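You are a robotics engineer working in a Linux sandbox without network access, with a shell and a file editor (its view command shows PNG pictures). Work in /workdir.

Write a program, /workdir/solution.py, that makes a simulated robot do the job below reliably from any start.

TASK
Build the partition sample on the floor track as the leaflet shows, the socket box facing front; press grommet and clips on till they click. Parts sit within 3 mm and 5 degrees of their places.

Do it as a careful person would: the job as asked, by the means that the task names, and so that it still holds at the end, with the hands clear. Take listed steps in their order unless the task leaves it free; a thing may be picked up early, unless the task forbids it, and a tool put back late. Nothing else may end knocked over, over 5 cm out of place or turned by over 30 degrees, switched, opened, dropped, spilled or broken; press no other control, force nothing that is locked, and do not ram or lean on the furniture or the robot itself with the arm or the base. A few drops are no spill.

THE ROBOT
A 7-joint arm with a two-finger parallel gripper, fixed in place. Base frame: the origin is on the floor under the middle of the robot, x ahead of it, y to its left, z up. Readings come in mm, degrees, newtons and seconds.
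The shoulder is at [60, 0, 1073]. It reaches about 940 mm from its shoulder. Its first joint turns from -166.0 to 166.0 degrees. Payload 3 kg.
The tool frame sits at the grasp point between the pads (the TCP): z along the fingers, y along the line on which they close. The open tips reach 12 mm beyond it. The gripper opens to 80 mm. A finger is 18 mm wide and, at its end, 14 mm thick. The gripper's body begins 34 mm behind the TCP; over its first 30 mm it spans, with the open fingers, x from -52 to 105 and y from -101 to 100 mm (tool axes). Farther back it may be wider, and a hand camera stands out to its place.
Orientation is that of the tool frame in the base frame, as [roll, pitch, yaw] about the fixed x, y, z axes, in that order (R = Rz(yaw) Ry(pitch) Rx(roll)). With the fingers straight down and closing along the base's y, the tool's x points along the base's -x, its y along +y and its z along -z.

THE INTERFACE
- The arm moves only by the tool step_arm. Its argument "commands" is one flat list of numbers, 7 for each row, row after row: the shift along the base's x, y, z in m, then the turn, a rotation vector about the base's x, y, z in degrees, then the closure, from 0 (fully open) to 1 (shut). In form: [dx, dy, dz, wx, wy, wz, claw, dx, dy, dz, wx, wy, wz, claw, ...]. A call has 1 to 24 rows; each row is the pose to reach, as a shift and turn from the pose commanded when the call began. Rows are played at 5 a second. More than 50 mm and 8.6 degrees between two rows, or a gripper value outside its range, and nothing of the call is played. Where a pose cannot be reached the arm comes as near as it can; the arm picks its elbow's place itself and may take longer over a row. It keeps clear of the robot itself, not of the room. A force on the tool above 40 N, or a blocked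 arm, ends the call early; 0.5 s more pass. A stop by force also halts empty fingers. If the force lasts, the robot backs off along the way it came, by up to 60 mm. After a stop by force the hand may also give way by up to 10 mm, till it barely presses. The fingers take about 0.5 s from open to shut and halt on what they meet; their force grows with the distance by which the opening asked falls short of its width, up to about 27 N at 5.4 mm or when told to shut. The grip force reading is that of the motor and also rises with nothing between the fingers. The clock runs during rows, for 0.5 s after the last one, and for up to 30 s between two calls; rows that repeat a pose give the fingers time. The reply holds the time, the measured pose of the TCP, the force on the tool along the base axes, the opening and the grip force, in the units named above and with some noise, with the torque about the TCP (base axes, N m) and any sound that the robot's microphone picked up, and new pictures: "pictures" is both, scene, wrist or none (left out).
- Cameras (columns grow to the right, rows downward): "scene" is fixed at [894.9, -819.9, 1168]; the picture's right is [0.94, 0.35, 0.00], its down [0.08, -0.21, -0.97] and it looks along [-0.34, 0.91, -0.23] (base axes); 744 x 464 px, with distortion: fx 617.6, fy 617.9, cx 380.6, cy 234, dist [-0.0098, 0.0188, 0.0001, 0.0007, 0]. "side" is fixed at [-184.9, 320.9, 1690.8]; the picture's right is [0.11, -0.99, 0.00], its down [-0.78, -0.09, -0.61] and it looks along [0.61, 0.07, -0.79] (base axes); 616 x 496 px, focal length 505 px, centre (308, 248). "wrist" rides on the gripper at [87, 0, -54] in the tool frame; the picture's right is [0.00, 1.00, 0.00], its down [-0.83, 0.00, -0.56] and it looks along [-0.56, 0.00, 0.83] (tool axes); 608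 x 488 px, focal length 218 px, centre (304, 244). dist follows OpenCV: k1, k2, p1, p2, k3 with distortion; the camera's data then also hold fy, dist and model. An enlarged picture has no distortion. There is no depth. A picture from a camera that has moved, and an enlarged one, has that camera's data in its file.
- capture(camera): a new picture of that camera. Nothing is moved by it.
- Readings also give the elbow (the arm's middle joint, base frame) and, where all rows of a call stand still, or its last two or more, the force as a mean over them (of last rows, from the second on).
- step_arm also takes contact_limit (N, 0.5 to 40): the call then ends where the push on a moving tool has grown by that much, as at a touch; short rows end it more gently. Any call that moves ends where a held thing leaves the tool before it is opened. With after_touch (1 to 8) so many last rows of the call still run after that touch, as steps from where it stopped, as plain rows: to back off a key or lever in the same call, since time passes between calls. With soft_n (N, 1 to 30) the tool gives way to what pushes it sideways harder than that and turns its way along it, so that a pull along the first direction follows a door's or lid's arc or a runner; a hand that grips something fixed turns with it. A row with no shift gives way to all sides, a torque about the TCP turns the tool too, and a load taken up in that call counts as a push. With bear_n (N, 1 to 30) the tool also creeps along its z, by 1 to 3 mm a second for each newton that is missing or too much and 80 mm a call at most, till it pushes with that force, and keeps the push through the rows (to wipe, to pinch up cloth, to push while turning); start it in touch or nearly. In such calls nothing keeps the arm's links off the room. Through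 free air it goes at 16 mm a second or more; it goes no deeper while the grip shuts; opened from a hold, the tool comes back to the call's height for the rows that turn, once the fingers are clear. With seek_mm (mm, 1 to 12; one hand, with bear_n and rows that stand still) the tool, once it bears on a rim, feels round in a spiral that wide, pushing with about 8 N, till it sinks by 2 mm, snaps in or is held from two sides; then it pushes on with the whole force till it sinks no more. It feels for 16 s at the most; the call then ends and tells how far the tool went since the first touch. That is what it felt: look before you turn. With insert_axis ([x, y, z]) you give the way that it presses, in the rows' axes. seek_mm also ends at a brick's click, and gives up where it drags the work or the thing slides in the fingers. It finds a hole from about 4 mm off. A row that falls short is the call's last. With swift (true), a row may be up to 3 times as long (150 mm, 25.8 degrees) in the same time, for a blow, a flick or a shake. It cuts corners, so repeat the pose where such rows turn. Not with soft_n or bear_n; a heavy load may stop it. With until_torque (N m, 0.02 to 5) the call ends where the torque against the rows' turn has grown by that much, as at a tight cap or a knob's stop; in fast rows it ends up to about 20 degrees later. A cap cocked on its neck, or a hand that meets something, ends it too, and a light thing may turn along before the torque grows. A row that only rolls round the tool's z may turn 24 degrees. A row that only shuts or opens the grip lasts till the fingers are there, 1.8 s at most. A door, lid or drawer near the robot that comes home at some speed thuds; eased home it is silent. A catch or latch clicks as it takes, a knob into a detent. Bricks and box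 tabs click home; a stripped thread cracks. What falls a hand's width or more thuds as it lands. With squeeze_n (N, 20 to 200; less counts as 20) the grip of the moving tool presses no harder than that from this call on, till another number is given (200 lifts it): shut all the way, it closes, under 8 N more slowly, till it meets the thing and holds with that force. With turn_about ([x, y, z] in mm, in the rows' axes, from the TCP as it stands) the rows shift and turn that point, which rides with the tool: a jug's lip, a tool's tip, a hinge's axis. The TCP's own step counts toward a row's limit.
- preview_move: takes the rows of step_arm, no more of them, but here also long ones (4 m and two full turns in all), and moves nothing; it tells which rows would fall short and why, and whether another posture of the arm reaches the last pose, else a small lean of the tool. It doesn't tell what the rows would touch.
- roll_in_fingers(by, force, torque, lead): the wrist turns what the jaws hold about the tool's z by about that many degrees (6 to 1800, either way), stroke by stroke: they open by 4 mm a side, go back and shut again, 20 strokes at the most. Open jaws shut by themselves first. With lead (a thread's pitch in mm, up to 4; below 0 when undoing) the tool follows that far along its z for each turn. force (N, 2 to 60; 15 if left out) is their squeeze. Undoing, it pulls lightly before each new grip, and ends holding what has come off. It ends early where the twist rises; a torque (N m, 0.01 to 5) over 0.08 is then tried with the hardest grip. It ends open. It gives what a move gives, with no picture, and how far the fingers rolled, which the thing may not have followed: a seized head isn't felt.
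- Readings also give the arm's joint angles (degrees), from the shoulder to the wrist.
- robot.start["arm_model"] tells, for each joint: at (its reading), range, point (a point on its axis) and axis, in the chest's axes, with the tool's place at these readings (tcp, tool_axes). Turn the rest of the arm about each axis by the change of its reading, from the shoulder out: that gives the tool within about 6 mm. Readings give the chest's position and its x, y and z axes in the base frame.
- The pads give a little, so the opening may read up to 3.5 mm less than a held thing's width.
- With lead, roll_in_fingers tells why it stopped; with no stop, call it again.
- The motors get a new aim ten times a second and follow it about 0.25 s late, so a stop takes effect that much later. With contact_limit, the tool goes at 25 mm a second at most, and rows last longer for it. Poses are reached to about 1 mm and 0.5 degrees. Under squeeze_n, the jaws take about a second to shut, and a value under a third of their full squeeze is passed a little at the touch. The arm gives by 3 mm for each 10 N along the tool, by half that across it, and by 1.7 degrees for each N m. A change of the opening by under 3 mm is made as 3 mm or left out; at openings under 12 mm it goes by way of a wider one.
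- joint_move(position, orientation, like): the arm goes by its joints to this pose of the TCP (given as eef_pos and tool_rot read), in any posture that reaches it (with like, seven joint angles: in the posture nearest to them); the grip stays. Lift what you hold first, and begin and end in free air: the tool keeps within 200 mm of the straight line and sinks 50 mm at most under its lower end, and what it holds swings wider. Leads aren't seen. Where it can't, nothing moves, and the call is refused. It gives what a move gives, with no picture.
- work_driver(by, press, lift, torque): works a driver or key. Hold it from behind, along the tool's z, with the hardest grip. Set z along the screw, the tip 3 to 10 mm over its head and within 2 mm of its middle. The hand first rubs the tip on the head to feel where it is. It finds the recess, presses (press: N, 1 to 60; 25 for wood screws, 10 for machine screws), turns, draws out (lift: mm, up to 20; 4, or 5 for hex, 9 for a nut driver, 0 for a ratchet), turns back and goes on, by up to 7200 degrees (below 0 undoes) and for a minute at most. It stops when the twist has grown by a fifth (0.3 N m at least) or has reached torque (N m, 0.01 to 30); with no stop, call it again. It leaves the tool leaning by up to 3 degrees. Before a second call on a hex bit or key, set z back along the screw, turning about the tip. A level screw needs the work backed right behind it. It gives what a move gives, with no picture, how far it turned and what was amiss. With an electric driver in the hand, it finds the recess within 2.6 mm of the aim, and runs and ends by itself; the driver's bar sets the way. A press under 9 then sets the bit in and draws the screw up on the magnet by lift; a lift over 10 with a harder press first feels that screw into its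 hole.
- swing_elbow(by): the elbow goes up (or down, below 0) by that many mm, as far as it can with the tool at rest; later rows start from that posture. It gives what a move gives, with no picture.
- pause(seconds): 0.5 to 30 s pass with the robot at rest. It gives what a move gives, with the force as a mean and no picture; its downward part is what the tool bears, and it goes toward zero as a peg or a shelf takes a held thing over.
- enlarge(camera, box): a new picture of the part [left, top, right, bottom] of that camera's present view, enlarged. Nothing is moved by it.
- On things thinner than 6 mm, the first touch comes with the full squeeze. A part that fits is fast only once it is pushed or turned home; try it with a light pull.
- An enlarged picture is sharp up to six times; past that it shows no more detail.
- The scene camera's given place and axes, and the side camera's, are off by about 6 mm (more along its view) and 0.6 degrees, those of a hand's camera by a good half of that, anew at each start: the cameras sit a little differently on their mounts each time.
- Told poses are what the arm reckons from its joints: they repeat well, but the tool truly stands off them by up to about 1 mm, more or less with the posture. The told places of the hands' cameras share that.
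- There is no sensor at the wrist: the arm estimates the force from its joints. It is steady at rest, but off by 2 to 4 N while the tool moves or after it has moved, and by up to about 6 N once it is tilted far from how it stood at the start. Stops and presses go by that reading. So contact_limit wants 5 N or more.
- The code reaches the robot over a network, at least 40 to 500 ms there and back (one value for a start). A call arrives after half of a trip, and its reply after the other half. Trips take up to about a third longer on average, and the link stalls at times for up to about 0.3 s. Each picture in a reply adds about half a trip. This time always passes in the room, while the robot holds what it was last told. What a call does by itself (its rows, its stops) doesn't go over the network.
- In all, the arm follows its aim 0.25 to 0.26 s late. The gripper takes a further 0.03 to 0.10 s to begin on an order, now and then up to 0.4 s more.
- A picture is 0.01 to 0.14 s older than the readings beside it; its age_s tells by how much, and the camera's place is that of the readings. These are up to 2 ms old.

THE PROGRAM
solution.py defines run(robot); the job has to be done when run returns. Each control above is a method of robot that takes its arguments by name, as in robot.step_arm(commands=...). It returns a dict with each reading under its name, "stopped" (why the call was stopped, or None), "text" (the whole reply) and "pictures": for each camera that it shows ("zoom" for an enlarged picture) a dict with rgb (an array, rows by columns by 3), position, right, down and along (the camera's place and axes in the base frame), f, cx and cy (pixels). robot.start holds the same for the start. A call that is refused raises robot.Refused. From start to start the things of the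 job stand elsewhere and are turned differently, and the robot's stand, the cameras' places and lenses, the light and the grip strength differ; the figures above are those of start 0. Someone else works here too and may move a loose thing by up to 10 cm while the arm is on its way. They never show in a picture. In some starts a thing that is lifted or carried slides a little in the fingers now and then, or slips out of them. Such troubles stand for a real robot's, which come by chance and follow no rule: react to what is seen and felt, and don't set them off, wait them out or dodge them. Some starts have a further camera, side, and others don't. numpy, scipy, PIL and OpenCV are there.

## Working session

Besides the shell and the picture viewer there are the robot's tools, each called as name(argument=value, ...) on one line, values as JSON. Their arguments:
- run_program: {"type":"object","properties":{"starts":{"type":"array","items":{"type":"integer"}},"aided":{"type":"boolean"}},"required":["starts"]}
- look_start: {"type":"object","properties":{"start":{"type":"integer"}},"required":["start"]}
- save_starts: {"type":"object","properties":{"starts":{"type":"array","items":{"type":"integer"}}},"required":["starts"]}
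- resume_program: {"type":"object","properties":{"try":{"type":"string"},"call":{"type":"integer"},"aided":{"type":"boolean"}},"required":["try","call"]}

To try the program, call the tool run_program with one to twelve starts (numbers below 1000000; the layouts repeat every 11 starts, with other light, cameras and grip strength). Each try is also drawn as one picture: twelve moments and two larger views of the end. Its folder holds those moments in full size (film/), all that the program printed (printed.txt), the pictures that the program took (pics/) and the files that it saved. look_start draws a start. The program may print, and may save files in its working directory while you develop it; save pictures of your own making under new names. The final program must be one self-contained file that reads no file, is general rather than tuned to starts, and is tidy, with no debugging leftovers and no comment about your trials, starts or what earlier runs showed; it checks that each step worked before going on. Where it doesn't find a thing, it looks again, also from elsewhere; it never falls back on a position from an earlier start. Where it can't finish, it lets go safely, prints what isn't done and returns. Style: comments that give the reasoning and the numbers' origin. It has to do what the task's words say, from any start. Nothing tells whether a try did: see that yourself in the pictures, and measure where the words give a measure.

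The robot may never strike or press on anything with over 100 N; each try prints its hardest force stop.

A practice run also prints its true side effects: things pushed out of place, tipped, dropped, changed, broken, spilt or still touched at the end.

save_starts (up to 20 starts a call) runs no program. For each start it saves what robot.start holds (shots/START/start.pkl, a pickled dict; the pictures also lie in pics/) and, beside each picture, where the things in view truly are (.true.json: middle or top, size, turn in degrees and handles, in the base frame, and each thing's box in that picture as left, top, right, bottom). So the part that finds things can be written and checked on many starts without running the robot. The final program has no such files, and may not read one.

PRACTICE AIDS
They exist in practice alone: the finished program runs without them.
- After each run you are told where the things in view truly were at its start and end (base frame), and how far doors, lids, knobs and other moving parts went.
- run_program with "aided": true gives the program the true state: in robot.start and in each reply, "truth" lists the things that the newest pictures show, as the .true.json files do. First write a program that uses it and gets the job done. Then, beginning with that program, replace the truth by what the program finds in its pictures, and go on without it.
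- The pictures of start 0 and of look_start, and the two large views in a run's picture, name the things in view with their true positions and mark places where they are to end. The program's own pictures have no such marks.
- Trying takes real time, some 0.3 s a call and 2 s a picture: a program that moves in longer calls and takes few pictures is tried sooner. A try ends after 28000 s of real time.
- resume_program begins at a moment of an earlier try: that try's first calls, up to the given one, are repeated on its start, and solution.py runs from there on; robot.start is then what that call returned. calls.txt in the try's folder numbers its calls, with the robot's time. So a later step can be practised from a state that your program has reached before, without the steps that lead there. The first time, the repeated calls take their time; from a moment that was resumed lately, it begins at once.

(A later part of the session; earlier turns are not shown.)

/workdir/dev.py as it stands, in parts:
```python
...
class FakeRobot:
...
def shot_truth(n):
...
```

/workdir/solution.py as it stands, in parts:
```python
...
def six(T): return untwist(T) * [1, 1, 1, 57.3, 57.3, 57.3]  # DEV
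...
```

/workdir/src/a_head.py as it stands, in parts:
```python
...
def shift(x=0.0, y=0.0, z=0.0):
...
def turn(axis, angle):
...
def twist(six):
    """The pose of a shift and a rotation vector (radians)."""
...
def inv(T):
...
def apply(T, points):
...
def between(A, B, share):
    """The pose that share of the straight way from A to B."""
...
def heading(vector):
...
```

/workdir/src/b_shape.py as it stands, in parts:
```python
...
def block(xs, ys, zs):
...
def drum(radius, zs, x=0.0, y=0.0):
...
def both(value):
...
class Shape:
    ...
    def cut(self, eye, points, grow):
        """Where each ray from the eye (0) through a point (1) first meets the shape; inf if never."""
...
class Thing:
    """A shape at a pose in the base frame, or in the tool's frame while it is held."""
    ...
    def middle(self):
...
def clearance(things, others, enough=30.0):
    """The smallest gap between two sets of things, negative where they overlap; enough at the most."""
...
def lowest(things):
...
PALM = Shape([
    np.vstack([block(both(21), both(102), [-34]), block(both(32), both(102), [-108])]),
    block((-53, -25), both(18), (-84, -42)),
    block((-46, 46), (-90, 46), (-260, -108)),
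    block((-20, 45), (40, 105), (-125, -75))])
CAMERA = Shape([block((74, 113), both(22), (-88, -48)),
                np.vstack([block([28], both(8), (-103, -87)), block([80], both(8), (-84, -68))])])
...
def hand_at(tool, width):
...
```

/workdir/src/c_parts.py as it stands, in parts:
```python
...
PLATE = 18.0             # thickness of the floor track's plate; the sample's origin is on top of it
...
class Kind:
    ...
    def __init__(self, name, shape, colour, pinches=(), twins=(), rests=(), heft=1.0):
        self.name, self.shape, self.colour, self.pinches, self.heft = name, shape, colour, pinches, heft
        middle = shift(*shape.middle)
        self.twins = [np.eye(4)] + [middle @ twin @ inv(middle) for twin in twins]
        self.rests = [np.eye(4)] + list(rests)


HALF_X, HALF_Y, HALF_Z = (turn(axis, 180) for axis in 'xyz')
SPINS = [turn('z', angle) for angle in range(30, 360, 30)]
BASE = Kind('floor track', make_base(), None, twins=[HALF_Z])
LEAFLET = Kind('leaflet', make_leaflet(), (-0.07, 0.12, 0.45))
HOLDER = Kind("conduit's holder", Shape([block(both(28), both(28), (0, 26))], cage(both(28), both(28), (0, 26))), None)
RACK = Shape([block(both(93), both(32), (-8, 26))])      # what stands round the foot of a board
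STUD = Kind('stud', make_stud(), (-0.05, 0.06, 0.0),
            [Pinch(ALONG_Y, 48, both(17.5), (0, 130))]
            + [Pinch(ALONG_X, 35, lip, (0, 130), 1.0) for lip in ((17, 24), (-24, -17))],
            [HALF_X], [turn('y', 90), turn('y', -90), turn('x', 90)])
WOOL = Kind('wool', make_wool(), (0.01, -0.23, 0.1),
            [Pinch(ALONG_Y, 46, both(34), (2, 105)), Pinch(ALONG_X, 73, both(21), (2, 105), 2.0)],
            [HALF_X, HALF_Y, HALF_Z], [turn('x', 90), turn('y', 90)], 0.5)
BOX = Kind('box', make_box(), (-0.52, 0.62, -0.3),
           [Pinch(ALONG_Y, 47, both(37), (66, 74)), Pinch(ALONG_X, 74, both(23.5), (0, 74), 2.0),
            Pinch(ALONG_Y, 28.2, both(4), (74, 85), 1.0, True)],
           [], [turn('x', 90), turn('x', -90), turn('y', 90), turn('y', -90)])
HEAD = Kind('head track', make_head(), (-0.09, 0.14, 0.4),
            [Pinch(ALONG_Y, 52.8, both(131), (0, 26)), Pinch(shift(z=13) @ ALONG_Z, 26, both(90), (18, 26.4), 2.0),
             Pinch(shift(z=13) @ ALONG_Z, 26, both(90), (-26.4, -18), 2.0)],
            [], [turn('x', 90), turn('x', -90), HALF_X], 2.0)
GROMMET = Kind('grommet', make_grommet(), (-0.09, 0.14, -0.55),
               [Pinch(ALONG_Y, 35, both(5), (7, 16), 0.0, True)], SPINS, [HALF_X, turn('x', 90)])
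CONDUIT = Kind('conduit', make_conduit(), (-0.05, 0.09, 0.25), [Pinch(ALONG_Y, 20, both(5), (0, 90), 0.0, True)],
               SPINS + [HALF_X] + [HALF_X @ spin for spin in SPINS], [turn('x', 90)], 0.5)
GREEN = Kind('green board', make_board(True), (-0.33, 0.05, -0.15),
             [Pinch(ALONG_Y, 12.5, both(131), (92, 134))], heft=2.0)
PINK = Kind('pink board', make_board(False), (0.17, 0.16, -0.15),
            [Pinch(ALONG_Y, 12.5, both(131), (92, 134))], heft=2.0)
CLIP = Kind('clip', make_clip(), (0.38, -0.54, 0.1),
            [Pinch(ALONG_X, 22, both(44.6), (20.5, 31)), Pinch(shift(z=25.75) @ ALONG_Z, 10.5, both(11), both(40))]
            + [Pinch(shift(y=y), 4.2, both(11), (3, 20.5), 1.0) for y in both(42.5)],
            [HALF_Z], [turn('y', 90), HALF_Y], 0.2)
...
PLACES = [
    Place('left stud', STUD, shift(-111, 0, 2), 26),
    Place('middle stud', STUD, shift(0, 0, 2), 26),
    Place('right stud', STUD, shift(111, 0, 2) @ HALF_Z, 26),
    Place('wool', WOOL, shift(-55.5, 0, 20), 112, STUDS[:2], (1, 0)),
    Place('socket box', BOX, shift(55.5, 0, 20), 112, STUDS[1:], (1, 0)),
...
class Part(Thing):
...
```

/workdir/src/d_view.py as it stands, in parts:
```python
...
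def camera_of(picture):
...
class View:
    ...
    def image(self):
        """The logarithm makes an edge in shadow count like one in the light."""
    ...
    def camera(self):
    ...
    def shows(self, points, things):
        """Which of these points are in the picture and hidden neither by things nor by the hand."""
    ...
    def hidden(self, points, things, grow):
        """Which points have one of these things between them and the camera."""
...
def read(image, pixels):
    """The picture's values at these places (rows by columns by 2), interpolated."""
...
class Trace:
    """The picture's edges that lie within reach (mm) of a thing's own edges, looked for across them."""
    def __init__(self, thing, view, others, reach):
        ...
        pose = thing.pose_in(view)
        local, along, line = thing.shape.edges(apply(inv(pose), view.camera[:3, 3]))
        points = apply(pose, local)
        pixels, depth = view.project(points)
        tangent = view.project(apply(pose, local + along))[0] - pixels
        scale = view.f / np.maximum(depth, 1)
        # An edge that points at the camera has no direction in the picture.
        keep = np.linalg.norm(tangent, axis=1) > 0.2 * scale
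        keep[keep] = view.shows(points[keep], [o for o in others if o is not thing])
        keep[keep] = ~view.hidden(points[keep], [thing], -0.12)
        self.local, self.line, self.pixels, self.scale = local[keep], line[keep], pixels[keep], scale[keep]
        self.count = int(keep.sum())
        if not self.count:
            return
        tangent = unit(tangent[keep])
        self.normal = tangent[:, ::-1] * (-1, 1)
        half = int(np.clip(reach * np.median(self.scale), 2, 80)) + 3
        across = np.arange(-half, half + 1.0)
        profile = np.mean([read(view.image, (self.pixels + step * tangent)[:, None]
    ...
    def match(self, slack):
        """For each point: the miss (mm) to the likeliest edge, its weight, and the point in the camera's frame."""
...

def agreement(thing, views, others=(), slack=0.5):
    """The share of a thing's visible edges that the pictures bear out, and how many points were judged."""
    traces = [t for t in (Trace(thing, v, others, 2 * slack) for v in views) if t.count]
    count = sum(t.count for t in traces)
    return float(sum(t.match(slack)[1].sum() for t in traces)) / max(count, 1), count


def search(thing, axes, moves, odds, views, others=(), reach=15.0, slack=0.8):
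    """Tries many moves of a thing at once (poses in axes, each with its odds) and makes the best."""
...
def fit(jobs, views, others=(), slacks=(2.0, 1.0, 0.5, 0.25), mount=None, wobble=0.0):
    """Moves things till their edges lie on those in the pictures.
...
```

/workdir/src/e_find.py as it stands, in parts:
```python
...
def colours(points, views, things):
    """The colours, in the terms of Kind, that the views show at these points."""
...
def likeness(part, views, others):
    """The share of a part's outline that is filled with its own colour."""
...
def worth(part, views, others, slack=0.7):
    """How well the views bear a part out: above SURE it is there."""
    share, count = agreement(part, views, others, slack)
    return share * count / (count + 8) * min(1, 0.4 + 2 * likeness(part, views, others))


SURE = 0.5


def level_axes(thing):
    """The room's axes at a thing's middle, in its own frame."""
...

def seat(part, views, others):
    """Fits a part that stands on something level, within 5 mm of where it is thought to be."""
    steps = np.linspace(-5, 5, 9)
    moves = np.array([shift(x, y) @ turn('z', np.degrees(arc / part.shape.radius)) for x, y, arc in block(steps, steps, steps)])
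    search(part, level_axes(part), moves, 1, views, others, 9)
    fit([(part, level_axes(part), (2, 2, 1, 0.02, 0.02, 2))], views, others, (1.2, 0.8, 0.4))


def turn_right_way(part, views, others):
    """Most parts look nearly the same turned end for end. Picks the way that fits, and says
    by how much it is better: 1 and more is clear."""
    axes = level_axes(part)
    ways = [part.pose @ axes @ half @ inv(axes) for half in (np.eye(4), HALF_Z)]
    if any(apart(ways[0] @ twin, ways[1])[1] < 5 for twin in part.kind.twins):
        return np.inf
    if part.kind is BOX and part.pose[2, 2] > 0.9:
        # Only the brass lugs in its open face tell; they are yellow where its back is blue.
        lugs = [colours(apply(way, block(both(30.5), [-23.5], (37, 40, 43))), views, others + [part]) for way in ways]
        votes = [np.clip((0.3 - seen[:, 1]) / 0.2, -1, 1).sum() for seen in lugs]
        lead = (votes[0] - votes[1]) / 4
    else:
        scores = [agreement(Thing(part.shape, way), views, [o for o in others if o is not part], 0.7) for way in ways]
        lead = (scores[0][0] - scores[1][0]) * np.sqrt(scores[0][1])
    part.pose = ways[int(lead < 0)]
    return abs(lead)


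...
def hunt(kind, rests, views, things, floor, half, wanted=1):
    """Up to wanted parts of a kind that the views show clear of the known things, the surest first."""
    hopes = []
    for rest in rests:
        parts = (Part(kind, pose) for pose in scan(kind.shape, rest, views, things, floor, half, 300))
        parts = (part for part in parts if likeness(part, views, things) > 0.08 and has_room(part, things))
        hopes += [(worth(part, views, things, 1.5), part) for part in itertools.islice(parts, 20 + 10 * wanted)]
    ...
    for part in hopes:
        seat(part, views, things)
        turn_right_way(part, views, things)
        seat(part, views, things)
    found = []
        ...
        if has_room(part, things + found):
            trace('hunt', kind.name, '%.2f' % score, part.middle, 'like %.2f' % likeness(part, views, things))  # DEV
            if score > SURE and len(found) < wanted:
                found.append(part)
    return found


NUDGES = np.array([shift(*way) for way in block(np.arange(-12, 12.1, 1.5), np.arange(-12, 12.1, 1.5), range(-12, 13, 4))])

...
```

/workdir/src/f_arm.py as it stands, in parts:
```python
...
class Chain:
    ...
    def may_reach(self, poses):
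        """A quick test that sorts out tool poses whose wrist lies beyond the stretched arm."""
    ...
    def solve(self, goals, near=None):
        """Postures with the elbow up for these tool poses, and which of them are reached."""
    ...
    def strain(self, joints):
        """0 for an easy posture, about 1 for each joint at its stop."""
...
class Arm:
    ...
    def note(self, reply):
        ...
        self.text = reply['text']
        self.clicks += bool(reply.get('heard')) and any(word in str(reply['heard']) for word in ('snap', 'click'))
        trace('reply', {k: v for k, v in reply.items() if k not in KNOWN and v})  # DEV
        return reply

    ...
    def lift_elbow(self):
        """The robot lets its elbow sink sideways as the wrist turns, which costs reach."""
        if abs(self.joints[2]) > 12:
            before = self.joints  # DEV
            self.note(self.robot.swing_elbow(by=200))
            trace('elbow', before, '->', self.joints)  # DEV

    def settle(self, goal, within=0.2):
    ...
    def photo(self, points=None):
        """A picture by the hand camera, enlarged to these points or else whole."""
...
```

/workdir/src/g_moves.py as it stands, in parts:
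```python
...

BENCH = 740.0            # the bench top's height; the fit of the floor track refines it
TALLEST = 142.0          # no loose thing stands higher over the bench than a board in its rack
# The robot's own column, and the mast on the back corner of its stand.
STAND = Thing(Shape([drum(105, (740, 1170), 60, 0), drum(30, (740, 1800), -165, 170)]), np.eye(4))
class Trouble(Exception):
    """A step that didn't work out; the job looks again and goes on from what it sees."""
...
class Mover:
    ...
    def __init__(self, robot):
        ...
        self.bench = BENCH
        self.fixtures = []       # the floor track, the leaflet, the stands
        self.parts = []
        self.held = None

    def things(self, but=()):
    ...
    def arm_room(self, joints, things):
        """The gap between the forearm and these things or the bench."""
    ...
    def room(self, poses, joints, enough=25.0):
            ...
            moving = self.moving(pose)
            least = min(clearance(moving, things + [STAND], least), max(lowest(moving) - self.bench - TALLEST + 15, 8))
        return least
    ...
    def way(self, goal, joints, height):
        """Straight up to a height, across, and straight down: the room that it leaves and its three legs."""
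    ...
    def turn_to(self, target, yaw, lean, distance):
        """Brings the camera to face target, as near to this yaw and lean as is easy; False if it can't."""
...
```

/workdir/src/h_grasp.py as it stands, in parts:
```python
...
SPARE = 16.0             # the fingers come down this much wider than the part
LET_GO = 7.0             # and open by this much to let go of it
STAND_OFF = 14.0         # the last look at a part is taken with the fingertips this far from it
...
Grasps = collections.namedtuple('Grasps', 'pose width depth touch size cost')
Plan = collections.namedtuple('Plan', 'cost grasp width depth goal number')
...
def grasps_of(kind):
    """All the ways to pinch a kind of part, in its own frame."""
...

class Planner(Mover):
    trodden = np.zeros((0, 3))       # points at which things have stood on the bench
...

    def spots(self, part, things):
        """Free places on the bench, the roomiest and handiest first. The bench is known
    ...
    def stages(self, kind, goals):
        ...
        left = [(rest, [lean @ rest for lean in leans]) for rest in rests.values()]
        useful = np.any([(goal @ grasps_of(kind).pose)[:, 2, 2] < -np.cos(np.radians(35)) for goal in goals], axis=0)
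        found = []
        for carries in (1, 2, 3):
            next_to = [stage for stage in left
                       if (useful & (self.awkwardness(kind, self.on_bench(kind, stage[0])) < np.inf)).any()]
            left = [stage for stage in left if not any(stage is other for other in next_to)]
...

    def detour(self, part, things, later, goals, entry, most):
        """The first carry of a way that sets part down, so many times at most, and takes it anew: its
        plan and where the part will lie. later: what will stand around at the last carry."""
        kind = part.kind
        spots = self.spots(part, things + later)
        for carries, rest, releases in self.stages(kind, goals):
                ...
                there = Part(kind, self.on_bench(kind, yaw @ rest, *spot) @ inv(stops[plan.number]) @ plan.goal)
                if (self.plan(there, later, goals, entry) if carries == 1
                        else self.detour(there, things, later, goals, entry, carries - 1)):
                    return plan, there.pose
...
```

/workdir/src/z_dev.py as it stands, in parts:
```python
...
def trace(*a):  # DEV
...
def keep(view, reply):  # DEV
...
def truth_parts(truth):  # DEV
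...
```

View /workdir/v/a.png

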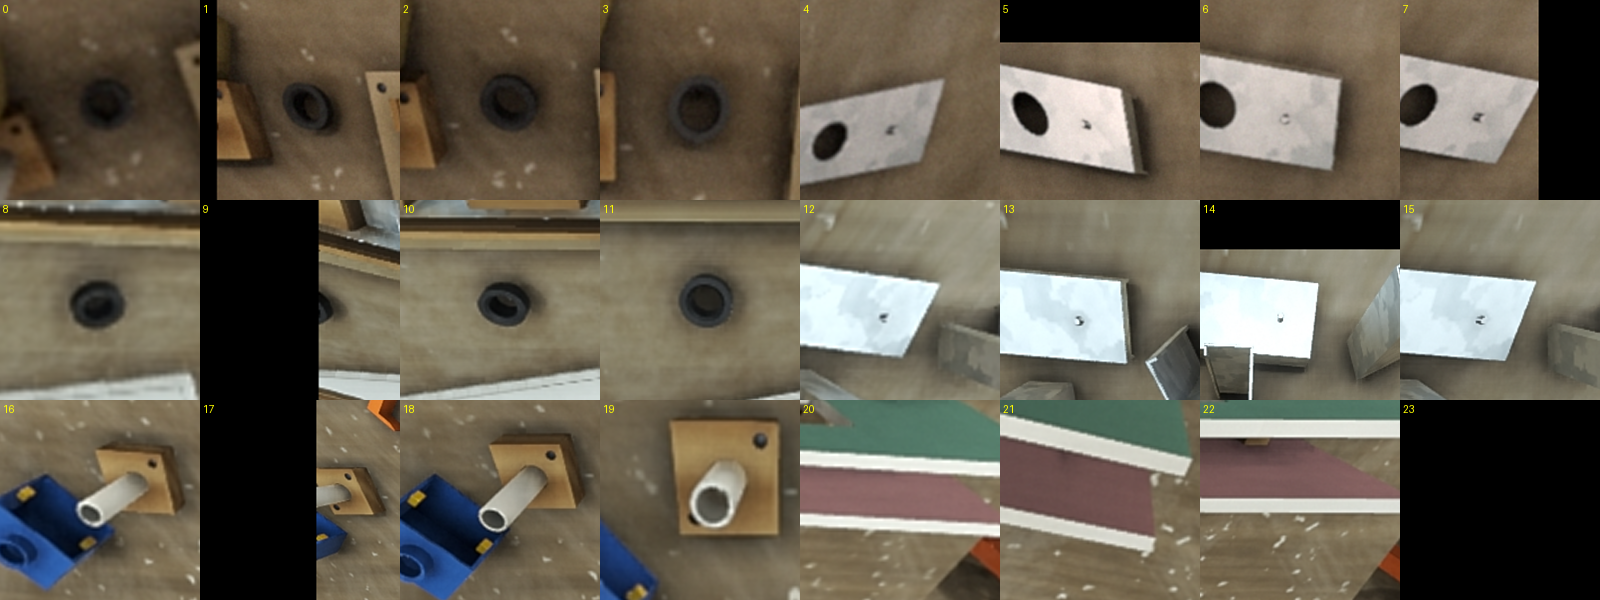

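```bash
cd /workdir && python3 - <<'E'
s=open('src/d_view.py').read()
s=s.replace("""        keep[keep] = view.shows(points[keep], [o for o in others if o is not thing])
        keep[keep] = ~view.hidden(points[keep], [thing], -0.12)
""","""        keep[keep] = view.shows(points[keep], [])
        keep[keep] = ~view.hidden(points[keep], [thing], -0.12)
        self.offered = int(keep.sum())
        keep[keep] = ~view.hidden(points[keep], [o for o in others if o is not thing], -0.3)
""")
s=s.replace("""    \"\"\"The share of a thing's visible edges that the pictures bear out, and how many points were judged.\"\"\"
    traces = [t for t in (Trace(thing, v, others, 2 * slack) for v in views) if t.count]
    count = sum(t.count for t in traces)
    return float(sum(t.match(slack)[1].sum() for t in traces)) / max(count, 1), count""","""    \"\"\"The share of a thing's visible edges that the pictures bear out, how many points
    were judged, and how many would have been without the others in the way.\"\"\"
    traces = [Trace(thing, view, others, 2 * slack) for view in views]
    count = sum(t.count for t in traces)
    share = float(sum(t.match(slack)[1].sum() for t in traces if t.count)) / max(count, 1)
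    return Agreement(share, count, sum(t.offered for t in traces))""")
s=s.replace("""def agreement(""","""Agreement = collections.namedtuple('Agreement', 'share count offered')


def agreement(""")
open('src/d_view.py','w').write(s)

s=open('src/e_find.py').read()
s=s.replace("""    \"\"\"How well the views bear a part out: above SURE it is there.\"\"\"
    share, count = agreement(part, views, others, slack)
    return share * count / (count + 8) * min(1, 0.4 + 2 * likeness(part, views, others))


SURE = 0.5
""","""    \"\"\"How well the views bear a part out. Where it is nearly hidden, chance can match what is left.\"\"\"
    share, count, offered = agreement(part, views, others, slack)
    return share * min(1, count / (0.3 * offered + 15)) * min(1, 0.4 + 2 * likeness(part, views, others))


# Chance matches score under the first figure, a part that is there mostly over the second.
DOUBTFUL, SURE = 0.42, 0.6
""")
s=s.replace("""def seat(part, views, others):
    \"\"\"Fits a part that stands on something level, within 5 mm of where it is thought to be.\"\"\"
    steps = np.linspace(-5, 5, 9)
    moves = np.array([shift(x, y) @ turn('z', np.degrees(arc / part.shape.radius)) for x, y, arc in block(steps, steps, steps)])
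    search(part, level_axes(part), moves, 1, views, others, 9)
""","""def seat(part, views, others, reach=4.0):
    \"\"\"Fits a part that stands on something level, within reach (mm) of where it is thought to be.\"\"\"
    steps = np.linspace(-reach, reach, 9)
    moves = np.array([shift(x, y) @ turn('z', np.degrees(arc / part.shape.radius))
                      for x, y, arc in block(steps, steps, steps)])
    search(part, level_axes(part), moves, 1, views, others, 2 * reach, reach / 5)
""")
s=s.replace("""        seat(part, views, things)
        turn_right_way""","""        seat(part, views, things, max(5, part.shape.radius / 16))
        turn_right_way""")
s=s.replace("""    \"\"\"Up to wanted parts of a kind that the views show clear of the known things, the surest first.\"\"\"""","""    \"\"\"Parts of a kind that the views seem to show clear of the known things, the surest first.\"\"\"""")
s=s.replace("if score > SURE and len(found) < wanted:","if score > DOUBTFUL:")
s=s.replace("(scores[0][0] - scores[1][0]) * np.sqrt(scores[0][1])","(scores[0].share - scores[1].share) * np.sqrt(scores[0].count)")
s=s.replace("by how much it is better: 1 and more is clear.","by how much it is better: 2 and more is clear.")
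i=s.index("NUDGES = ")
s=s[:i]+'''NUDGES = np.array([shift(*way) for way in block(np.arange(-12, 13, 1.5), np.arange(-12, 13, 1.5), range(-12, 13, 4))])


def calibrate(base, views, others, mount):
    """Fits the camera's seat, and the floor track with it. The track has many parallel edges,
    so each view is first matched by itself; then the views are drawn together."""
    views = [view for view in views if agreement(base, [view], others).count > 200]
    for _ in range(3):
        for view in views:
            alone = Thing(base.shape, base.pose)
            search(alone, np.eye(4), NUDGES, 1, [view], others, 16, 1.2)
            view.nudge = view.nudge + base.pose[:3, 3] - alone.pose[:3, 3]
        for wobble, slacks in ((5, (1.5, 1)), (1, (1, 0.7)), (0.4, (0.7, 0.5, 0.25))):
            fit([(base, np.eye(4), (8, 8, 8, 0.005, 0.005, 3))], views, others, slacks, mount, wobble)


def turn_to_front(base, views, others):
    """The plate is the same at both sides but for the word FRONT, which makes its patch uneven."""
    word = block(np.arange(-26, 26, 1.3), (-64, -61.5, -59), [0.2])
    ways = [base.pose, base.pose @ HALF_Z]
    patches = [[colours(apply(way, word), [view], others + [base])[:, 2] for view in views] for way in ways]
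    uneven = [np.median([patch.std() for patch in side if len(patch) > 80] or [0.08]) for side in patches]
    trace('front', uneven)  # DEV
    base.pose = ways[int(np.argmax(uneven))]


'''
open('src/e_find.py','w').write(s)

s=open('src/c_parts.py').read()
s=s.replace("""        self.rests = [np.eye(4)] + list(rests)
""","""        self.rests = [np.eye(4)] + list(rests)

    def resting(self, turned):
        \"\"\"The pose of a part so turned that touches z = 0 from above, its middle over the origin.\"\"\"
        pose = turned @ shift(*-self.shape.middle)
        return shift(z=-apply(pose, self.shape.corners)[:, 2].min()) @ pose
""")
open('src/c_parts.py','w').write(s)

s=open('src/f_arm.py').read()
s=s.replace("""        self.clicks += bool(reply.get('heard')) and any(word in str(reply['heard']) for word in ('snap', 'click'))
""","""        self.clicks += any(word in str(reply.get('heard')) for word in ('snap', 'click'))
""")
s=s.replace("""        if abs(self.joints[2]) > 12:
            before = self.joints  # DEV
            self.note(self.robot.swing_elbow(by=200))
            trace('elbow', before, '->', self.joints)  # DEV
""","""        if abs(self.joints[2]) > 25:
            self.note(self.robot.swing_elbow(by=200))
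""")
open('src/f_arm.py','w').write(s)

s=open('src/g_moves.py').read()
s=s.replace("""BENCH = 740.0            # the bench top's height; the fit of the floor track refines it
TALLEST = 142.0          # no loose thing stands higher over the bench than a board in its rack
""","""BENCH = 740.0            # a workbench's usual height; it is measured with the floor track
SHELF = 8.0              # the rack and the holder carry their parts this high over the bench
""")
s=s.replace("""        self.fixtures = []       # the floor track, the leaflet, the stands
""","""        self.tallest = LEAFLET.shape.high[2] + 15        # how high a thing may stand of which nothing is known
        self.fixtures = []       # the floor track, the leaflet, the rack and the holder
""")
s=s.replace("self.bench - TALLEST + 15","self.bench - self.tallest + 15")
open('src/g_moves.py','w').write(s)
E
cat > src/g_survey.py <<'E'
# ---------------------------------------------------------------------------
# Looking over the bench, at first and whenever something isn't where it was.
# ---------------------------------------------------------------------------

FIELD = 660.0, 350.0     # how far along and across the floor track parts are looked for: the whole bench
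# How the kit comes laid out, the plainest parts first. Any other way of lying is tried after these.
LAID_OUT = {GREEN: shift(z=SHELF), PINK: shift(z=SHELF), HEAD: np.eye(4), WOOL: np.eye(4), BOX: np.eye(4),
            CONDUIT: shift(z=SHELF), STUD: np.eye(4), CLIP: CLIP.resting(turn('y', 90)), GROMMET: np.eye(4)}


def outline(*things, margin=8.0):
    """Points that a picture of these things has to take in."""
    return np.vstack([apply(t.pose, block(*zip(t.shape.low - margin, t.shape.high + margin))) for t in things])


class Surveyor(Mover):

    def __init__(self, robot):
        super().__init__(robot)
        self.base = self.home = None     # the floor track, and its pose as first measured
        self.built = {}                  # the parts that are in, by the name of their place
        self.lost = []                   # the kinds of the parts that are missing, and where they were last
        self.trodden = np.zeros((0, 3))  # points at which things have stood on the bench

    def loose(self):
        return [part for part in self.parts if part is not self.held and part not in self.built.values()]

    def look(self, target, points, sides):
        """Pictures of these points. Each side is a turn from the way that the arm reaches, a lean and a distance."""
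        outward = heading(target - self.chain.shoulder)
        return [self.arm.photo(points) for turned, lean, distance in sides
                if self.turn_to(target, outward + turned, lean, distance)]

    def sweep_bench(self, turned=0.0):
        """Pictures in a zigzag along the bench, so that each spot is seen from several places."""
        views, floor = [], self.floor()
        back = floor[:3, 1] * np.sign(floor[:3, 1] @ (floor[:3, 3] - self.chain.shoulder))
        for k, along in enumerate(np.linspace(-430, 430, 6)):
            target = apply(floor, (along, 0, PLATE)) + 60 * (-1) ** k * back
            if self.turn_to(target, heading(back) + turned * (-1) ** k, (20, 0)[k % 2], 440):
                views.append(self.arm.photo(apply(floor, block((along - 200, along + 200), both(240), (0, 120)))))
        return views

    def floor(self):
        return self.base.pose @ shift(z=-PLATE)

    def find_track(self):
        """The fixed camera is aimed at the work, so the search begins on its axis."""
        scene = camera_of(self.arm.robot.start['pictures']['scene'])
        aim = scene[:3, 3] + scene[:3, 2] * (BENCH + 110 - scene[2, 3]) / scene[2, 2] - self.chain.shoulder
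        for swing, reach in [(0, np.clip(np.hypot(*aim[:2]), 400, 700))] + [(a, 520) for a in (25, -25, 60, -60, 100, -100)]:
            spot = shift(*self.chain.shoulder[:2], BENCH) @ turn('z', heading(aim) + swing) @ shift(reach)
            views = self.look(spot[:3, 3], None, [(0, 0, 480)])
            for base in hunt(BASE, [shift(z=PLATE)], views, [], spot, (450, 450)):
                if worth(base, views, []) > 0.55:
                    return base, views
        raise Trouble('the floor track was not found')

    def survey(self):
        """Finds the floor track, the leaflet and all the parts, and calibrates the hand camera."""
        arm = self.arm
        arm.opening = 0.0                # shut fingers hide the least
        self.base, views = self.find_track()
        self.fixtures.append(self.base)
        views += self.sweep_bench()
        arm.mount.tint = np.median(np.vstack([view.image[::8, ::8].reshape(-1, 3) for view in views]), axis=0)
        calibrate(self.base, views, [], arm.mount)
        for more in (0, 50):
            views += self.sweep_bench(more) if more else []
            leaflet = hunt(LEAFLET, [np.eye(4)], views, self.fixtures, self.floor(), (FIELD[0], FIELD[1] + 100))[:1]
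            if leaflet:
                break
        self.fixtures += leaflet
        self.tallest = SHELF + GREEN.shape.high[2]
        # Views from all round, near and far, tell the camera's shift from its turn.
        views += self.look(self.base.pose[:3, 3], outline(self.base), [
            (0, -20, 330), (-90, 35, 260), (-90, -20, 420), (90, -20, 330), (90, 35, 420), (0, 30, 260)])
        calibrate(self.base, views, self.fixtures, arm.mount)
        turn_to_front(self.base, views, self.fixtures)
        self.home, self.bench = self.base.pose, self.floor()[2, 3]
        trace('calibrated', self.home[:3, 3], heading(self.home[:3, 0]), six(twist(arm.mount.six)), agreement(self.base, views))  # DEV
        for sheet in leaflet:
            seat(sheet, views, self.fixtures, 12)
        for kind, rest in LAID_OUT.items():
            wanted = sum(place.kind is kind for place in PLACES)
            missing = wanted - self.gather(kind, wanted, [rest], views, self.floor(), FIELD)
            self.lost += [(kind, None)] * missing
        self.trodden = np.vstack([apply(thing.pose, thing.shape.corners) for thing in self.things()
                                  if thing.shape not in (GREEN.shape, PINK.shape)])

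    def gather(self, kind, wanted, rests, views, floor, half):
        """Takes up to wanted parts that the views show into the list of known things; returns how many."""
        count = 0
        for part in hunt(kind, rests, views, self.things(), floor, half, wanted):
            if count < wanted and self.inspect(part, views):
                count += 1
                self.parts.append(part)
                if lowest([part]) > self.bench + SHELF / 2:
                    self.note_support(part, views)
                trace('found', kind.name, part.middle, heading(part.pose[:3, 0]), part.pose[2, :3])  # DEV
        return count

    def inspect(self, part, views):
        """Looks closer, from side after side, till it is clear that a part is there and which way round."""
        others, close = self.things(), []
        for turned in (0, 70, -70, 140, None):
            lead = turn_right_way(part, views + close, others) if part.kind is not PINK else np.inf
            score = worth(part, close or views, others)
            trace('inspect', part.kind.name, '%.2f lead %.1f' % (score, lead), [v.number for v in close])  # DEV
            if score > SURE and lead > 2 or turned is None or len(close) > 1 and lead > 2:
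                return score > DOUBTFUL + 0.05
            close += self.look(part.middle, outline(part, margin=20), [(turned, -5, 270)])
            seat(part, views + close, others)

    def note_support(self, part, views):
        """A board stands in the rack, the conduit in its holder; the hand has to keep off these too."""
        if part.kind is CONDUIT:
            spot = shift(*part.middle[:2], self.bench)
            self.fixtures += hunt(HOLDER, [np.eye(4)], views, self.fixtures, spot, (6, 6))[:1]
        elif part.kind in (GREEN, PINK):
            self.fixtures.append(Thing(RACK, part.pose))
        if part.kind is PINK and part.pose[:3, 0] @ self.home[:3, 0] < 0:
            part.pose = part.pose @ HALF_Z       # it looks the same both ways; leave it as it stands

    def lose(self, part):
        self.lost.append((part.kind, (self.arm.pose @ part.pose if part.held else part.pose) @ np.r_[part.shape.middle, 1]))
        self.parts.remove(part)
        self.built = {name: other for name, other in self.built.items() if other is not part}
        if part is self.held:
            self.held = None

    def review(self, views):
        """Checks that the loose parts in these views still stand where they did; False if one doesn't."""
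        others, still = self.things(), True
        for part in self.loose():
            seen = agreement(part, views, others, 1.0)
            if seen.count > max(40, 0.5 * seen.offered, 0.2 * len(part.shape.marks)) and seen.share < DOUBTFUL:
                seat(part, views, others, 6)
                trace('review', part.kind.name, seen, worth(part, views, others), [v.number for v in views])  # DEV
                if worth(part, views, others) < DOUBTFUL + 0.05:
                    self.lose(part)
                    still = False
        return still

    def find_lost(self):
        """Looks for each missing part near where it was, and then over the whole bench."""
        while self.lost:
            kind, last = self.lost.pop(0)
            rests = [kind.resting(rest) for rest in kind.rests] + [LAID_OUT[kind]] * (kind in (GREEN, PINK, CONDUIT))
            views = []
            if last is not None:
                spot = shift(*last[:2], self.bench)
                views = self.look(spot[:3, 3], apply(spot, drum(200, (0, 130))), [(0, 20, 400), (60, -5, 400), (-60, -5, 400)])
                self.review(views)
                if self.gather(kind, 1, rests, views, spot, (220, 220)):
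                    continue
            views += self.sweep_bench(50)
            self.review(views)
            if not self.gather(kind, 1, rests, views, self.floor(), FIELD):
                self.lost.append((kind, None))
                raise Trouble('the %s was not found' % kind.name)


E
python3 - <<'E'
s=open('/workdir/src/h_grasp.py').read()
i=s.index("class Planner(Mover):"); j=s.index("    def spots(")
s=s[:i]+'''# A few points on the hand's underside, and on a fingertip whose pad lies at y = 0.
PROBES = np.vstack([PALM.skeleton, CAMERA.skeleton])
PROBES = PROBES[np.unique((PROBES / 22).round(), axis=0, return_index=True)[1]]
PROBES = PROBES[PROBES[:, 2] > -130]
TIP = block(both(9), (0, 14), [12])


class Relief:
    """The heights of things on a 3 mm grid: a rough test of very many poses of the hand at once."""

    def __init__(self, things, bench):
        corners = [apply(thing.pose, thing.shape.corners) for thing in things]
        self.low = np.vstack(corners).min(0)[:2] - 9
        self.heights = np.zeros(self.cells(np.vstack(corners)).max(0) + 4)
        for thing, points in zip(things, corners):
            (left, near), (right, far) = self.cells(points).min(0), self.cells(points).max(0) + 1
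            grid = block(self.low[0] + 3 * np.arange(left, right), self.low[1] + 3 * np.arange(near, far), [bench])
            back, sky = inv(thing.pose), 1e6
            share = thing.shape.cut(apply(back, (*thing.middle[:2], bench + sky)), apply(back, grid), 0.5)
            patch = self.heights[left:right, near:far]
            np.maximum(patch, (bench + sky * (1 - np.minimum(share, 2))).reshape(patch.shape), out=patch)

    def cells(self, points):
        return np.round((points[..., :2] - self.low) / 3).astype(int)

    def clear(self, tools, openings):
        tips = [(TIP + openings[:, None, None] * (0, 0.5, 0)) * (1, side, 1) for side in both(1)]
        points = np.concatenate(tips + [np.broadcast_to(PROBES, (len(tools),) + PROBES.shape)], axis=1)
        points = points @ tools[:, :3, :3].transpose(0, 2, 1) + tools[:, None, :3, 3]
        cells = np.clip(self.cells(points), 0, np.array(self.heights.shape) - 1)
        return (points[..., 2] > self.heights[cells[..., 0], cells[..., 1]]).all(1)


class Planner(Surveyor):

    def on_bench(self, kind, turned, x=0.0, y=0.0):
        return shift(x, y, self.bench) @ kind.resting(turned)

    def awkwardness(self, kind, grasps, pose):
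        """For each grasp, how bad it is with the part at this pose; inf if the hand would meet the bench."""
        up = pose[2] @ grasps.pose                  # the tool's axes' heights, and its own
        tilt = np.degrees(np.arccos(np.clip(-up[:, 2], -1, 1)))
        body = (up[:, :3] @ np.vstack([PALM.corners, CAMERA.corners]).T).min(1)
        tips = 12 * up[:, 2] - 9 * np.abs(up[:, 0]) - (grasps.width / 2 + SPARE / 2 + 14) * np.abs(up[:, 1])
        spare = up[:, 3] - self.bench + np.minimum(body - 1.5, tips)
        lever = np.linalg.norm(np.cross(grasps.touch - kind.shape.middle, pose[2, :3]), axis=1)
        cost = (tilt / 25) ** 2 + 0.2 * kind.heft * lever / grasps.size + np.maximum(0, 4 - spare) / 4
        return np.where((tilt < 62) & (spare > 1.5), cost, np.inf)

    def rated(self, kind, grasps, poses, wider, relief):
        """The awkwardness of every grasp at each of these poses; inf where it is plainly out of reach or blocked."""
        known, costs = {}, np.full((len(poses), len(grasps.pose)), np.inf)
        for row, pose in zip(costs, poses):
            key = pose[2].round(2).tobytes()
            if key not in known:
                known[key] = self.awkwardness(kind, grasps, pose)
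            some = np.flatnonzero(known[key] < np.inf)
            some = some[self.chain.may_reach(pose @ grasps.pose[some])]
            some = some[relief.clear(pose @ grasps.pose[some], np.minimum(80, grasps.width[some] + wider))]
            row[some] = known[key][some]
        return costs

    def best_tool(self, tools, costs, width, depth, rise, things):
        """Of these tool poses, the one that the hand can best come to, leave, and rise from
        by rise mm: its cost and its number."""
        tried = np.flatnonzero(costs < np.inf)
        joints, reached = self.chain.solve(np.vstack([tools[tried], shift(z=rise) @ tools[tried]]))
        joints = joints.reshape(2, -1, 7)
        costs = np.where(reached.reshape(2, -1).all(0), costs[tried] + 0.4 * self.chain.strain(joints).sum(0), np.inf)
        best = np.inf, None
        for n in np.argsort(costs):
            if costs[n] + 0.3 >= best[0]:
                break
            tool = tools[tried[n]]
            back = tool @ shift(z=-depth - STAND_OFF)
            ways = [tool, between(tool, back, 0.5)] + [shift(z=z) @ back for z in (0, 30, 60, 90)]
            least = min(10.0, self.arm_room(joints[:, n], things) - 10)
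            for pose in ways + [shift(z=z) @ tool for z in range(20, int(rise), 20)]:
                least = clearance(hand_at(pose, width), things + [STAND], least) if least >= 1 else least
            if least >= 1:
                best = min(best, (costs[n] + 3 / least, tried[n]), key=lambda option: option[0])
        return best

    def plan(self, part, things, goals, entry=10.0):
        """The best grasp for bringing part, among things, to one of the goals from entry mm above it."""
        kind, grasps, relief = part.kind, grasps_of(part.kind), Relief(things, self.bench)
        starts, goals = part.pose @ np.array(kind.twins), np.array(goals)
        taking = self.rated(kind, grasps, starts, SPARE, relief)
        some = taking.min(0) < np.inf
        grasps, taking = Grasps(*(field[some] for field in grasps)), taking[:, some]
        putting = 1.5 * self.rated(kind, grasps, goals, LET_GO, relief)
        bound = grasps.cost + taking.min(0) + putting.min(0) + 0.6
        best, tries = None, collections.Counter()
        for i in np.argsort(bound):
            if bound[i] >= (best.cost if best else np.inf) or sum(tries.values()) >= (40 if best else 250):
                break
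            pose, width, depth = grasps.pose[i], grasps.width[i], grasps.depth[i]
            # Grasps from one direction and near each other mostly fare alike.
            family = tuple(np.r_[pose[:3, :3].ravel() * 20, pose[:3, 3] / 25].round())
            if tries[family] >= 3:
                continue
            tries[family] += 1
            take, s = self.best_tool(starts @ pose, taking[:, i], min(80, width + SPARE), depth, 35, things)
            if s is not None:
                put, g = self.best_tool(goals @ pose, putting[:, i], width + LET_GO, depth, entry + 30, things)
                if grasps.cost[i] + take + put < (best.cost if best else np.inf):
                    twin = kind.twins[s]
                    best = Plan(grasps.cost[i] + take + put, twin @ pose, width, depth, goals[g] @ inv(twin), g)
        return best

'''+s[j:]
s=s.replace("""        useful = np.any([(goal @ grasps_of(kind).pose)[:, 2, 2] < -np.cos(np.radians(35)) for goal in goals], axis=0)
        found = []""","""        grasps, found = grasps_of(kind), []
        useful = np.any([(goal @ grasps.pose)[:, 2, 2] < -np.cos(np.radians(35)) for goal in goals], axis=0)""")
s=s.replace("self.awkwardness(kind, self.on_bench","self.awkwardness(kind, grasps, self.on_bench")
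s=s.replace("""    def detour(self, part, things, later, goals, entry, most):
        \"\"\"The first carry of a way that sets part down, so many times at most, and takes it anew: its
        plan and where the part will lie. later: what will stand around at the last carry.\"\"\"
        kind = part.kind
        spots = self.spots(part, things + later)""","""    def detour(self, part, things, goals, entry, most):
        \"\"\"The first carry of a way that sets part down, so many times at most, and takes it anew:
        its plan and where the part will lie.\"\"\"
        kind = part.kind
        spots = self.spots(part, things)""")
s=s.replace("self.plan(there, later, goals","self.plan(there, things, goals").replace("self.detour(there, things, later, goals","self.detour(there, things, goals")
open('/workdir/src/h_grasp.py','w').write(s)
E
cat > t3.py <<'E'
from dev import *
LEAF={0:(679,575,-41),1:(225,876,0),2:(792,-535,-148),3:(665,716,-44),4:(768,723,-44),7:(814,65,-86),8:(608,734,-38),9:(571,683,-61),10:(639,713,-34),5:(733,549,-32),6:(670,638,-42)}
def describe(part,plan):
    a=part.pose@plan.grasp; b=plan.goal@plan.grasp
    return 'cost %.1f w %.0f d %.0f at %s tilt %.0f/%.0f camz %.2f r %.0f'%(plan.cost,plan.width,plan.depth,plan.grasp[:3,3].round(1),np.degrees(np.arccos(-a[2,2]*.999999)),np.degrees(np.arccos(-b[2,2]*.999999)),a[2,0],np.hypot(a[0,3]-60,a[1,3]))
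def world(n,cls=None):
    m=(cls or Planner)(FakeRobot(n)); m.bench=739.5; m.tallest=142
    m.parts=truth_parts(shot_truth(n))
    g=[p for p in m.parts if p.kind is GREEN][0]
    B=g.pose@shift(325,-8,10); m.base=Part(BASE,B); m.home=B
    c=[p for p in m.parts if p.kind is CONDUIT][0]; L=LEAF[n%11]
    m.fixtures=[m.base,Part(LEAFLET,shift(*L[:2],740)@turn('z',L[2])),Part(HOLDER,c.pose@shift(z=-8))]+[Thing(RACK,p.pose) for p in m.parts if p.kind in (GREEN,PINK)]
    m.trodden=np.vstack([apply(t.pose,t.shape.corners) for t in m.things() if t.shape not in (GREEN.shape,PINK.shape)])
    return m,B
if __name__=='__main__':
  for n in map(int,sys.argv[1:]):
    m,B=world(n); T=time.time()
    print('=== start',n,len(m.parts),'base r %.0f'%np.hypot(B[0,3]-60,B[1,3]))
    loose=list(m.parts)
    G=lambda place:[B@shift(z=place.loose)@place.pose@tw for tw in place.kind.twins]
    for k,place in enumerate(PLACES):
        t=time.time()
        goals=G(place)
        cands=[p for p in loose if p.kind is place.kind]
        for it in range(4):
            plans=[(m.plan(p,m.things([p]),goals,place.entry),p) for p in cands]
            plans=[x for x in plans if x[0]]
            if plans:
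                plan,p=min(plans,key=lambda x:x[0].cost)
                if plan.cost>5.5 or time.time()-t>10: print('%-12s'%place.name,describe(p,plan),'%.1fs'%(time.time()-t))
                break
            p=cands[0]
            d=m.detour(p,m.things([p]),goals,place.entry,3)
            if not d: print(place.name,'NO WAY',np.hypot(p.pose[0,3]-60,p.pose[1,3]),'%.1fs'%(time.time()-t)); break
            print('   detour',place.name,describe(p,d[0]),apply(inv(B),d[1][:3,3]).round(),'%.1fs'%(time.time()-t)); p.pose=d[1]
        p.pose=B@place.pose; loose.remove(p)
    print('   total %.0fs'%(time.time()-T))
E
mv src/i_handle.py old_handle.py
(python3 t3.py 0 1 2 3 4 5 > v/o1.txt 2>&1 &  python3 t3.py 6 7 8 9 10 > v/o2.txt 2>&1; wait); cat v/o1.txt v/o2.txt | cut -c1-150
```

```text
=== start 0 12 base r 540
   detour left clip cost 13.7 w 4 d 12 at [-15.1  42.5  11.6] tilt 30/48 camz -0.50 r 387 [460. -49. -18.] 7.1s
   detour right clip cost 13.2 w 4 d 12 at [-15.1 -42.5  11.6] tilt 30/48 camz -0.50 r 642 [460. -49. -18.] 3.3s
   total 32s
=== start 1 12 base r 563
   detour socket box cost 5.5 w 74 d 22 at [ 0.   2.7 67.3] tilt 20/20 camz 0.34 r 859 [-342. -145.  -18.] 11.0s
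socket box   cost 2.6 w 47 d 16 at [ 0.3 -0.  71.5] tilt 10/10 camz -0.17 r 414 13.0s
grommet      cost 6.0 w 35 d 10 at [ 0.   0.4 19.4] tilt 10/10 camz -0.17 r 658 1.2s
left clip NO WAY 791.8503279419721 16.1s
   detour right clip cost 1.8 w 10 d 16 at [-7.   6.1 25.8] tilt 0/0 camz -0.00 r 482 [-350. -158.   -7.] 11.8s
   detour right clip cost 12.8 w 4 d 12 at [-15.1 -42.5  11.6] tilt 30/48 camz -0.50 r 379 [-342. -145.  -18.] 15.2s
right clip   cost 3.2 w 22 d 12 at [ 0.  24.6 31.7] tilt 5/5 camz 0.09 r 419 17.4s
   total 59s
=== start 2 12 base r 597
right stud   cost 8.9 w 35 d 16 at [  0.  -23.3 125.8] tilt 25/25 camz 0.42 r 881 0.5s
   detour left clip cost 13.8 w 4 d 12 at [-15.1  42.5  11.6] tilt 30/48 camz -0.50 r 518 [-250. -105.  -18.] 4.4s
   detour right clip cost 12.8 w 4 d 12 at [-15.1 -42.5  11.6] tilt 30/48 camz -0.50 r 641 [-250. -105.  -18.] 3.8s
   total 23s
=== start 3 12 base r 595
socket box   cost 5.5 w 28 d 10 at [-1.2 -0.7 88.4] tilt 10/10 camz -0.17 r 816 1.8s
   detour left clip cost 13.8 w 4 d 10 at [-17.3  42.5  12.8] tilt 30/48 camz -0.50 r 655 [-375. -172.  -18.] 4.8s
   detour right clip cost 13.2 w 4 d 12 at [-15.1  42.5  11.6] tilt 30/48 camz -0.50 r 533 [-375. -172.  -18.] 3.6s
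   total 25s
=== start 4 12 base r 694
pink board   cost 21.7 w 12 d 12 at [ 92.9  -0.  136.5] tilt 20/20 camz -0.34 r 826 1.1s
   detour left clip cost 13.2 w 4 d 12 at [-15.1  42.5  11.6] tilt 30/48 camz -0.50 r 586 [  63. -166.  -18.] 4.3s
   detour right clip cost 1.7 w 10 d 16 at [-7.   6.1 25.8] tilt 0/0 camz -0.00 r 465 [ 208. -169.   -7.] 9.4s
   detour right clip cost 13.0 w 4 d 12 at [-15.1  42.5  11.6] tilt 30/48 camz -0.50 r 562 [ 219. -180.  -18.] 13.0s
right clip   cost 3.6 w 22 d 12 at [ -0.  -21.1  31.8] tilt 5/5 camz 0.09 r 524 15.1s
   total 34s
=== start 5 12 base r 588
   detour left clip cost 14.6 w 4 d 10 at [-17.8  42.5  13.3] tilt 35/43 camz -0.57 r 437 [-335. -137.  -18.] 3.6s
   detour right clip cost 13.7 w 4 d 12 at [-15.1  42.5  11.6] tilt 30/48 camz -0.50 r 645 [-335. -137.  -18.] 2.7s
   total 21s
=== start 6 12 base r 595
   detour left clip cost 13.0 w 4 d 12 at [-15.1 -42.5  11.6] tilt 30/48 camz -0.50 r 403 [ 108. -154.  -18.] 6.9s
left clip    cost 2.5 w 22 d 12 at [ 0.  0. 31.] tilt 0/0 camz -0.00 r 433 10.2s
   detour right clip cost 12.9 w 4 d 12 at [-15.1  42.5  11.6] tilt 30/48 camz -0.50 r 719 [ 108. -154.  -18.] 3.6s
   total 35s
=== start 7 12 base r 432
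   detour left clip cost 2.4 w 10 d 16 at [-8.5 -1.5 25.8] tilt 10/2 camz 0.17 r 338 [283. 119.  -7.] 11.4s
   detour left clip cost 12.9 w 4 d 12 at [-15.1  42.5  11.6] tilt 30/48 camz -0.50 r 609 [296. 111. -18.] 15.4s
left clip    cost 2.4 w 22 d 12 at [ 0.  0. 31.] tilt 0/0 camz 0.00 r 566 18.3s
   detour right clip cost 13.5 w 4 d 10 at [-17.3 -42.5  12.8] tilt 30/48 camz -0.50 r 536 [-304. -149.  -18.] 3.8s
   total 41s
=== start 8 12 base r 618
grommet      cost 7.3 w 35 d 10 at [ 0.4 -0.  19.4] tilt 10/10 camz 0.17 r 750 1.6s
   detour left clip cost 12.8 w 4 d 12 at [-15.1 -42.5  11.6] tilt 30/48 camz -0.50 r 589 [-136. -164.  -18.] 4.3s
   detour right clip cost 13.4 w 4 d 12 at [-15.1 -42.5  11.6] tilt 30/48 camz -0.50 r 583 [-136. -164.  -18.] 3.9s
   total 25s
=== start 9 12 base r 556
grommet      cost 6.7 w 35 d 7 at [-3.2 -1.9 21.7] tilt 20/20 camz 0.34 r 679 2.0s
   detour left clip cost 2.5 w 10 d 16 at [ -9.3 -15.5  25.8] tilt 15/3 camz -0.26 r 525 [281. 114.  -7.] 7.8s
   detour left clip cost 12.9 w 4 d 12 at [-15.1  42.5  11.6] tilt 30/48 camz -0.50 r 708 [296. 110. -18.] 12.0s
left clip    cost 2.4 w 22 d 12 at [ 0.  0. 31.] tilt 0/0 camz 0.00 r 665 14.6s
   detour right clip cost 14.2 w 4 d 12 at [-15.1  42.5  11.6] tilt 30/48 camz -0.50 r 427 [296. 110. -18.] 4.1s
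   total 36s
=== start 10 12 base r 618
grommet NO WAY 739.6411291971262 1.8s
   detour left clip cost 1.7 w 10 d 16 at [-7.  -6.1 25.8] tilt 0/0 camz -0.00 r 444 [341. 134.  -7.] 17.3s
   detour left clip cost 13.1 w 4 d 12 at [-15.1 -42.5  11.6] tilt 30/48 camz -0.50 r 770 [-113. -139.  -18.] 21.9s
left clip    cost 2.4 w 22 d 12 at [ 0.  0. 31.] tilt 0/0 camz 0.00 r 543 24.9s
   detour right clip cost 13.2 w 4 d 12 at [-15.1 -42.5  11.6] tilt 30/48 camz -0.50 r 539 [-113. -139.  -18.] 4.3s
   total 42s
```

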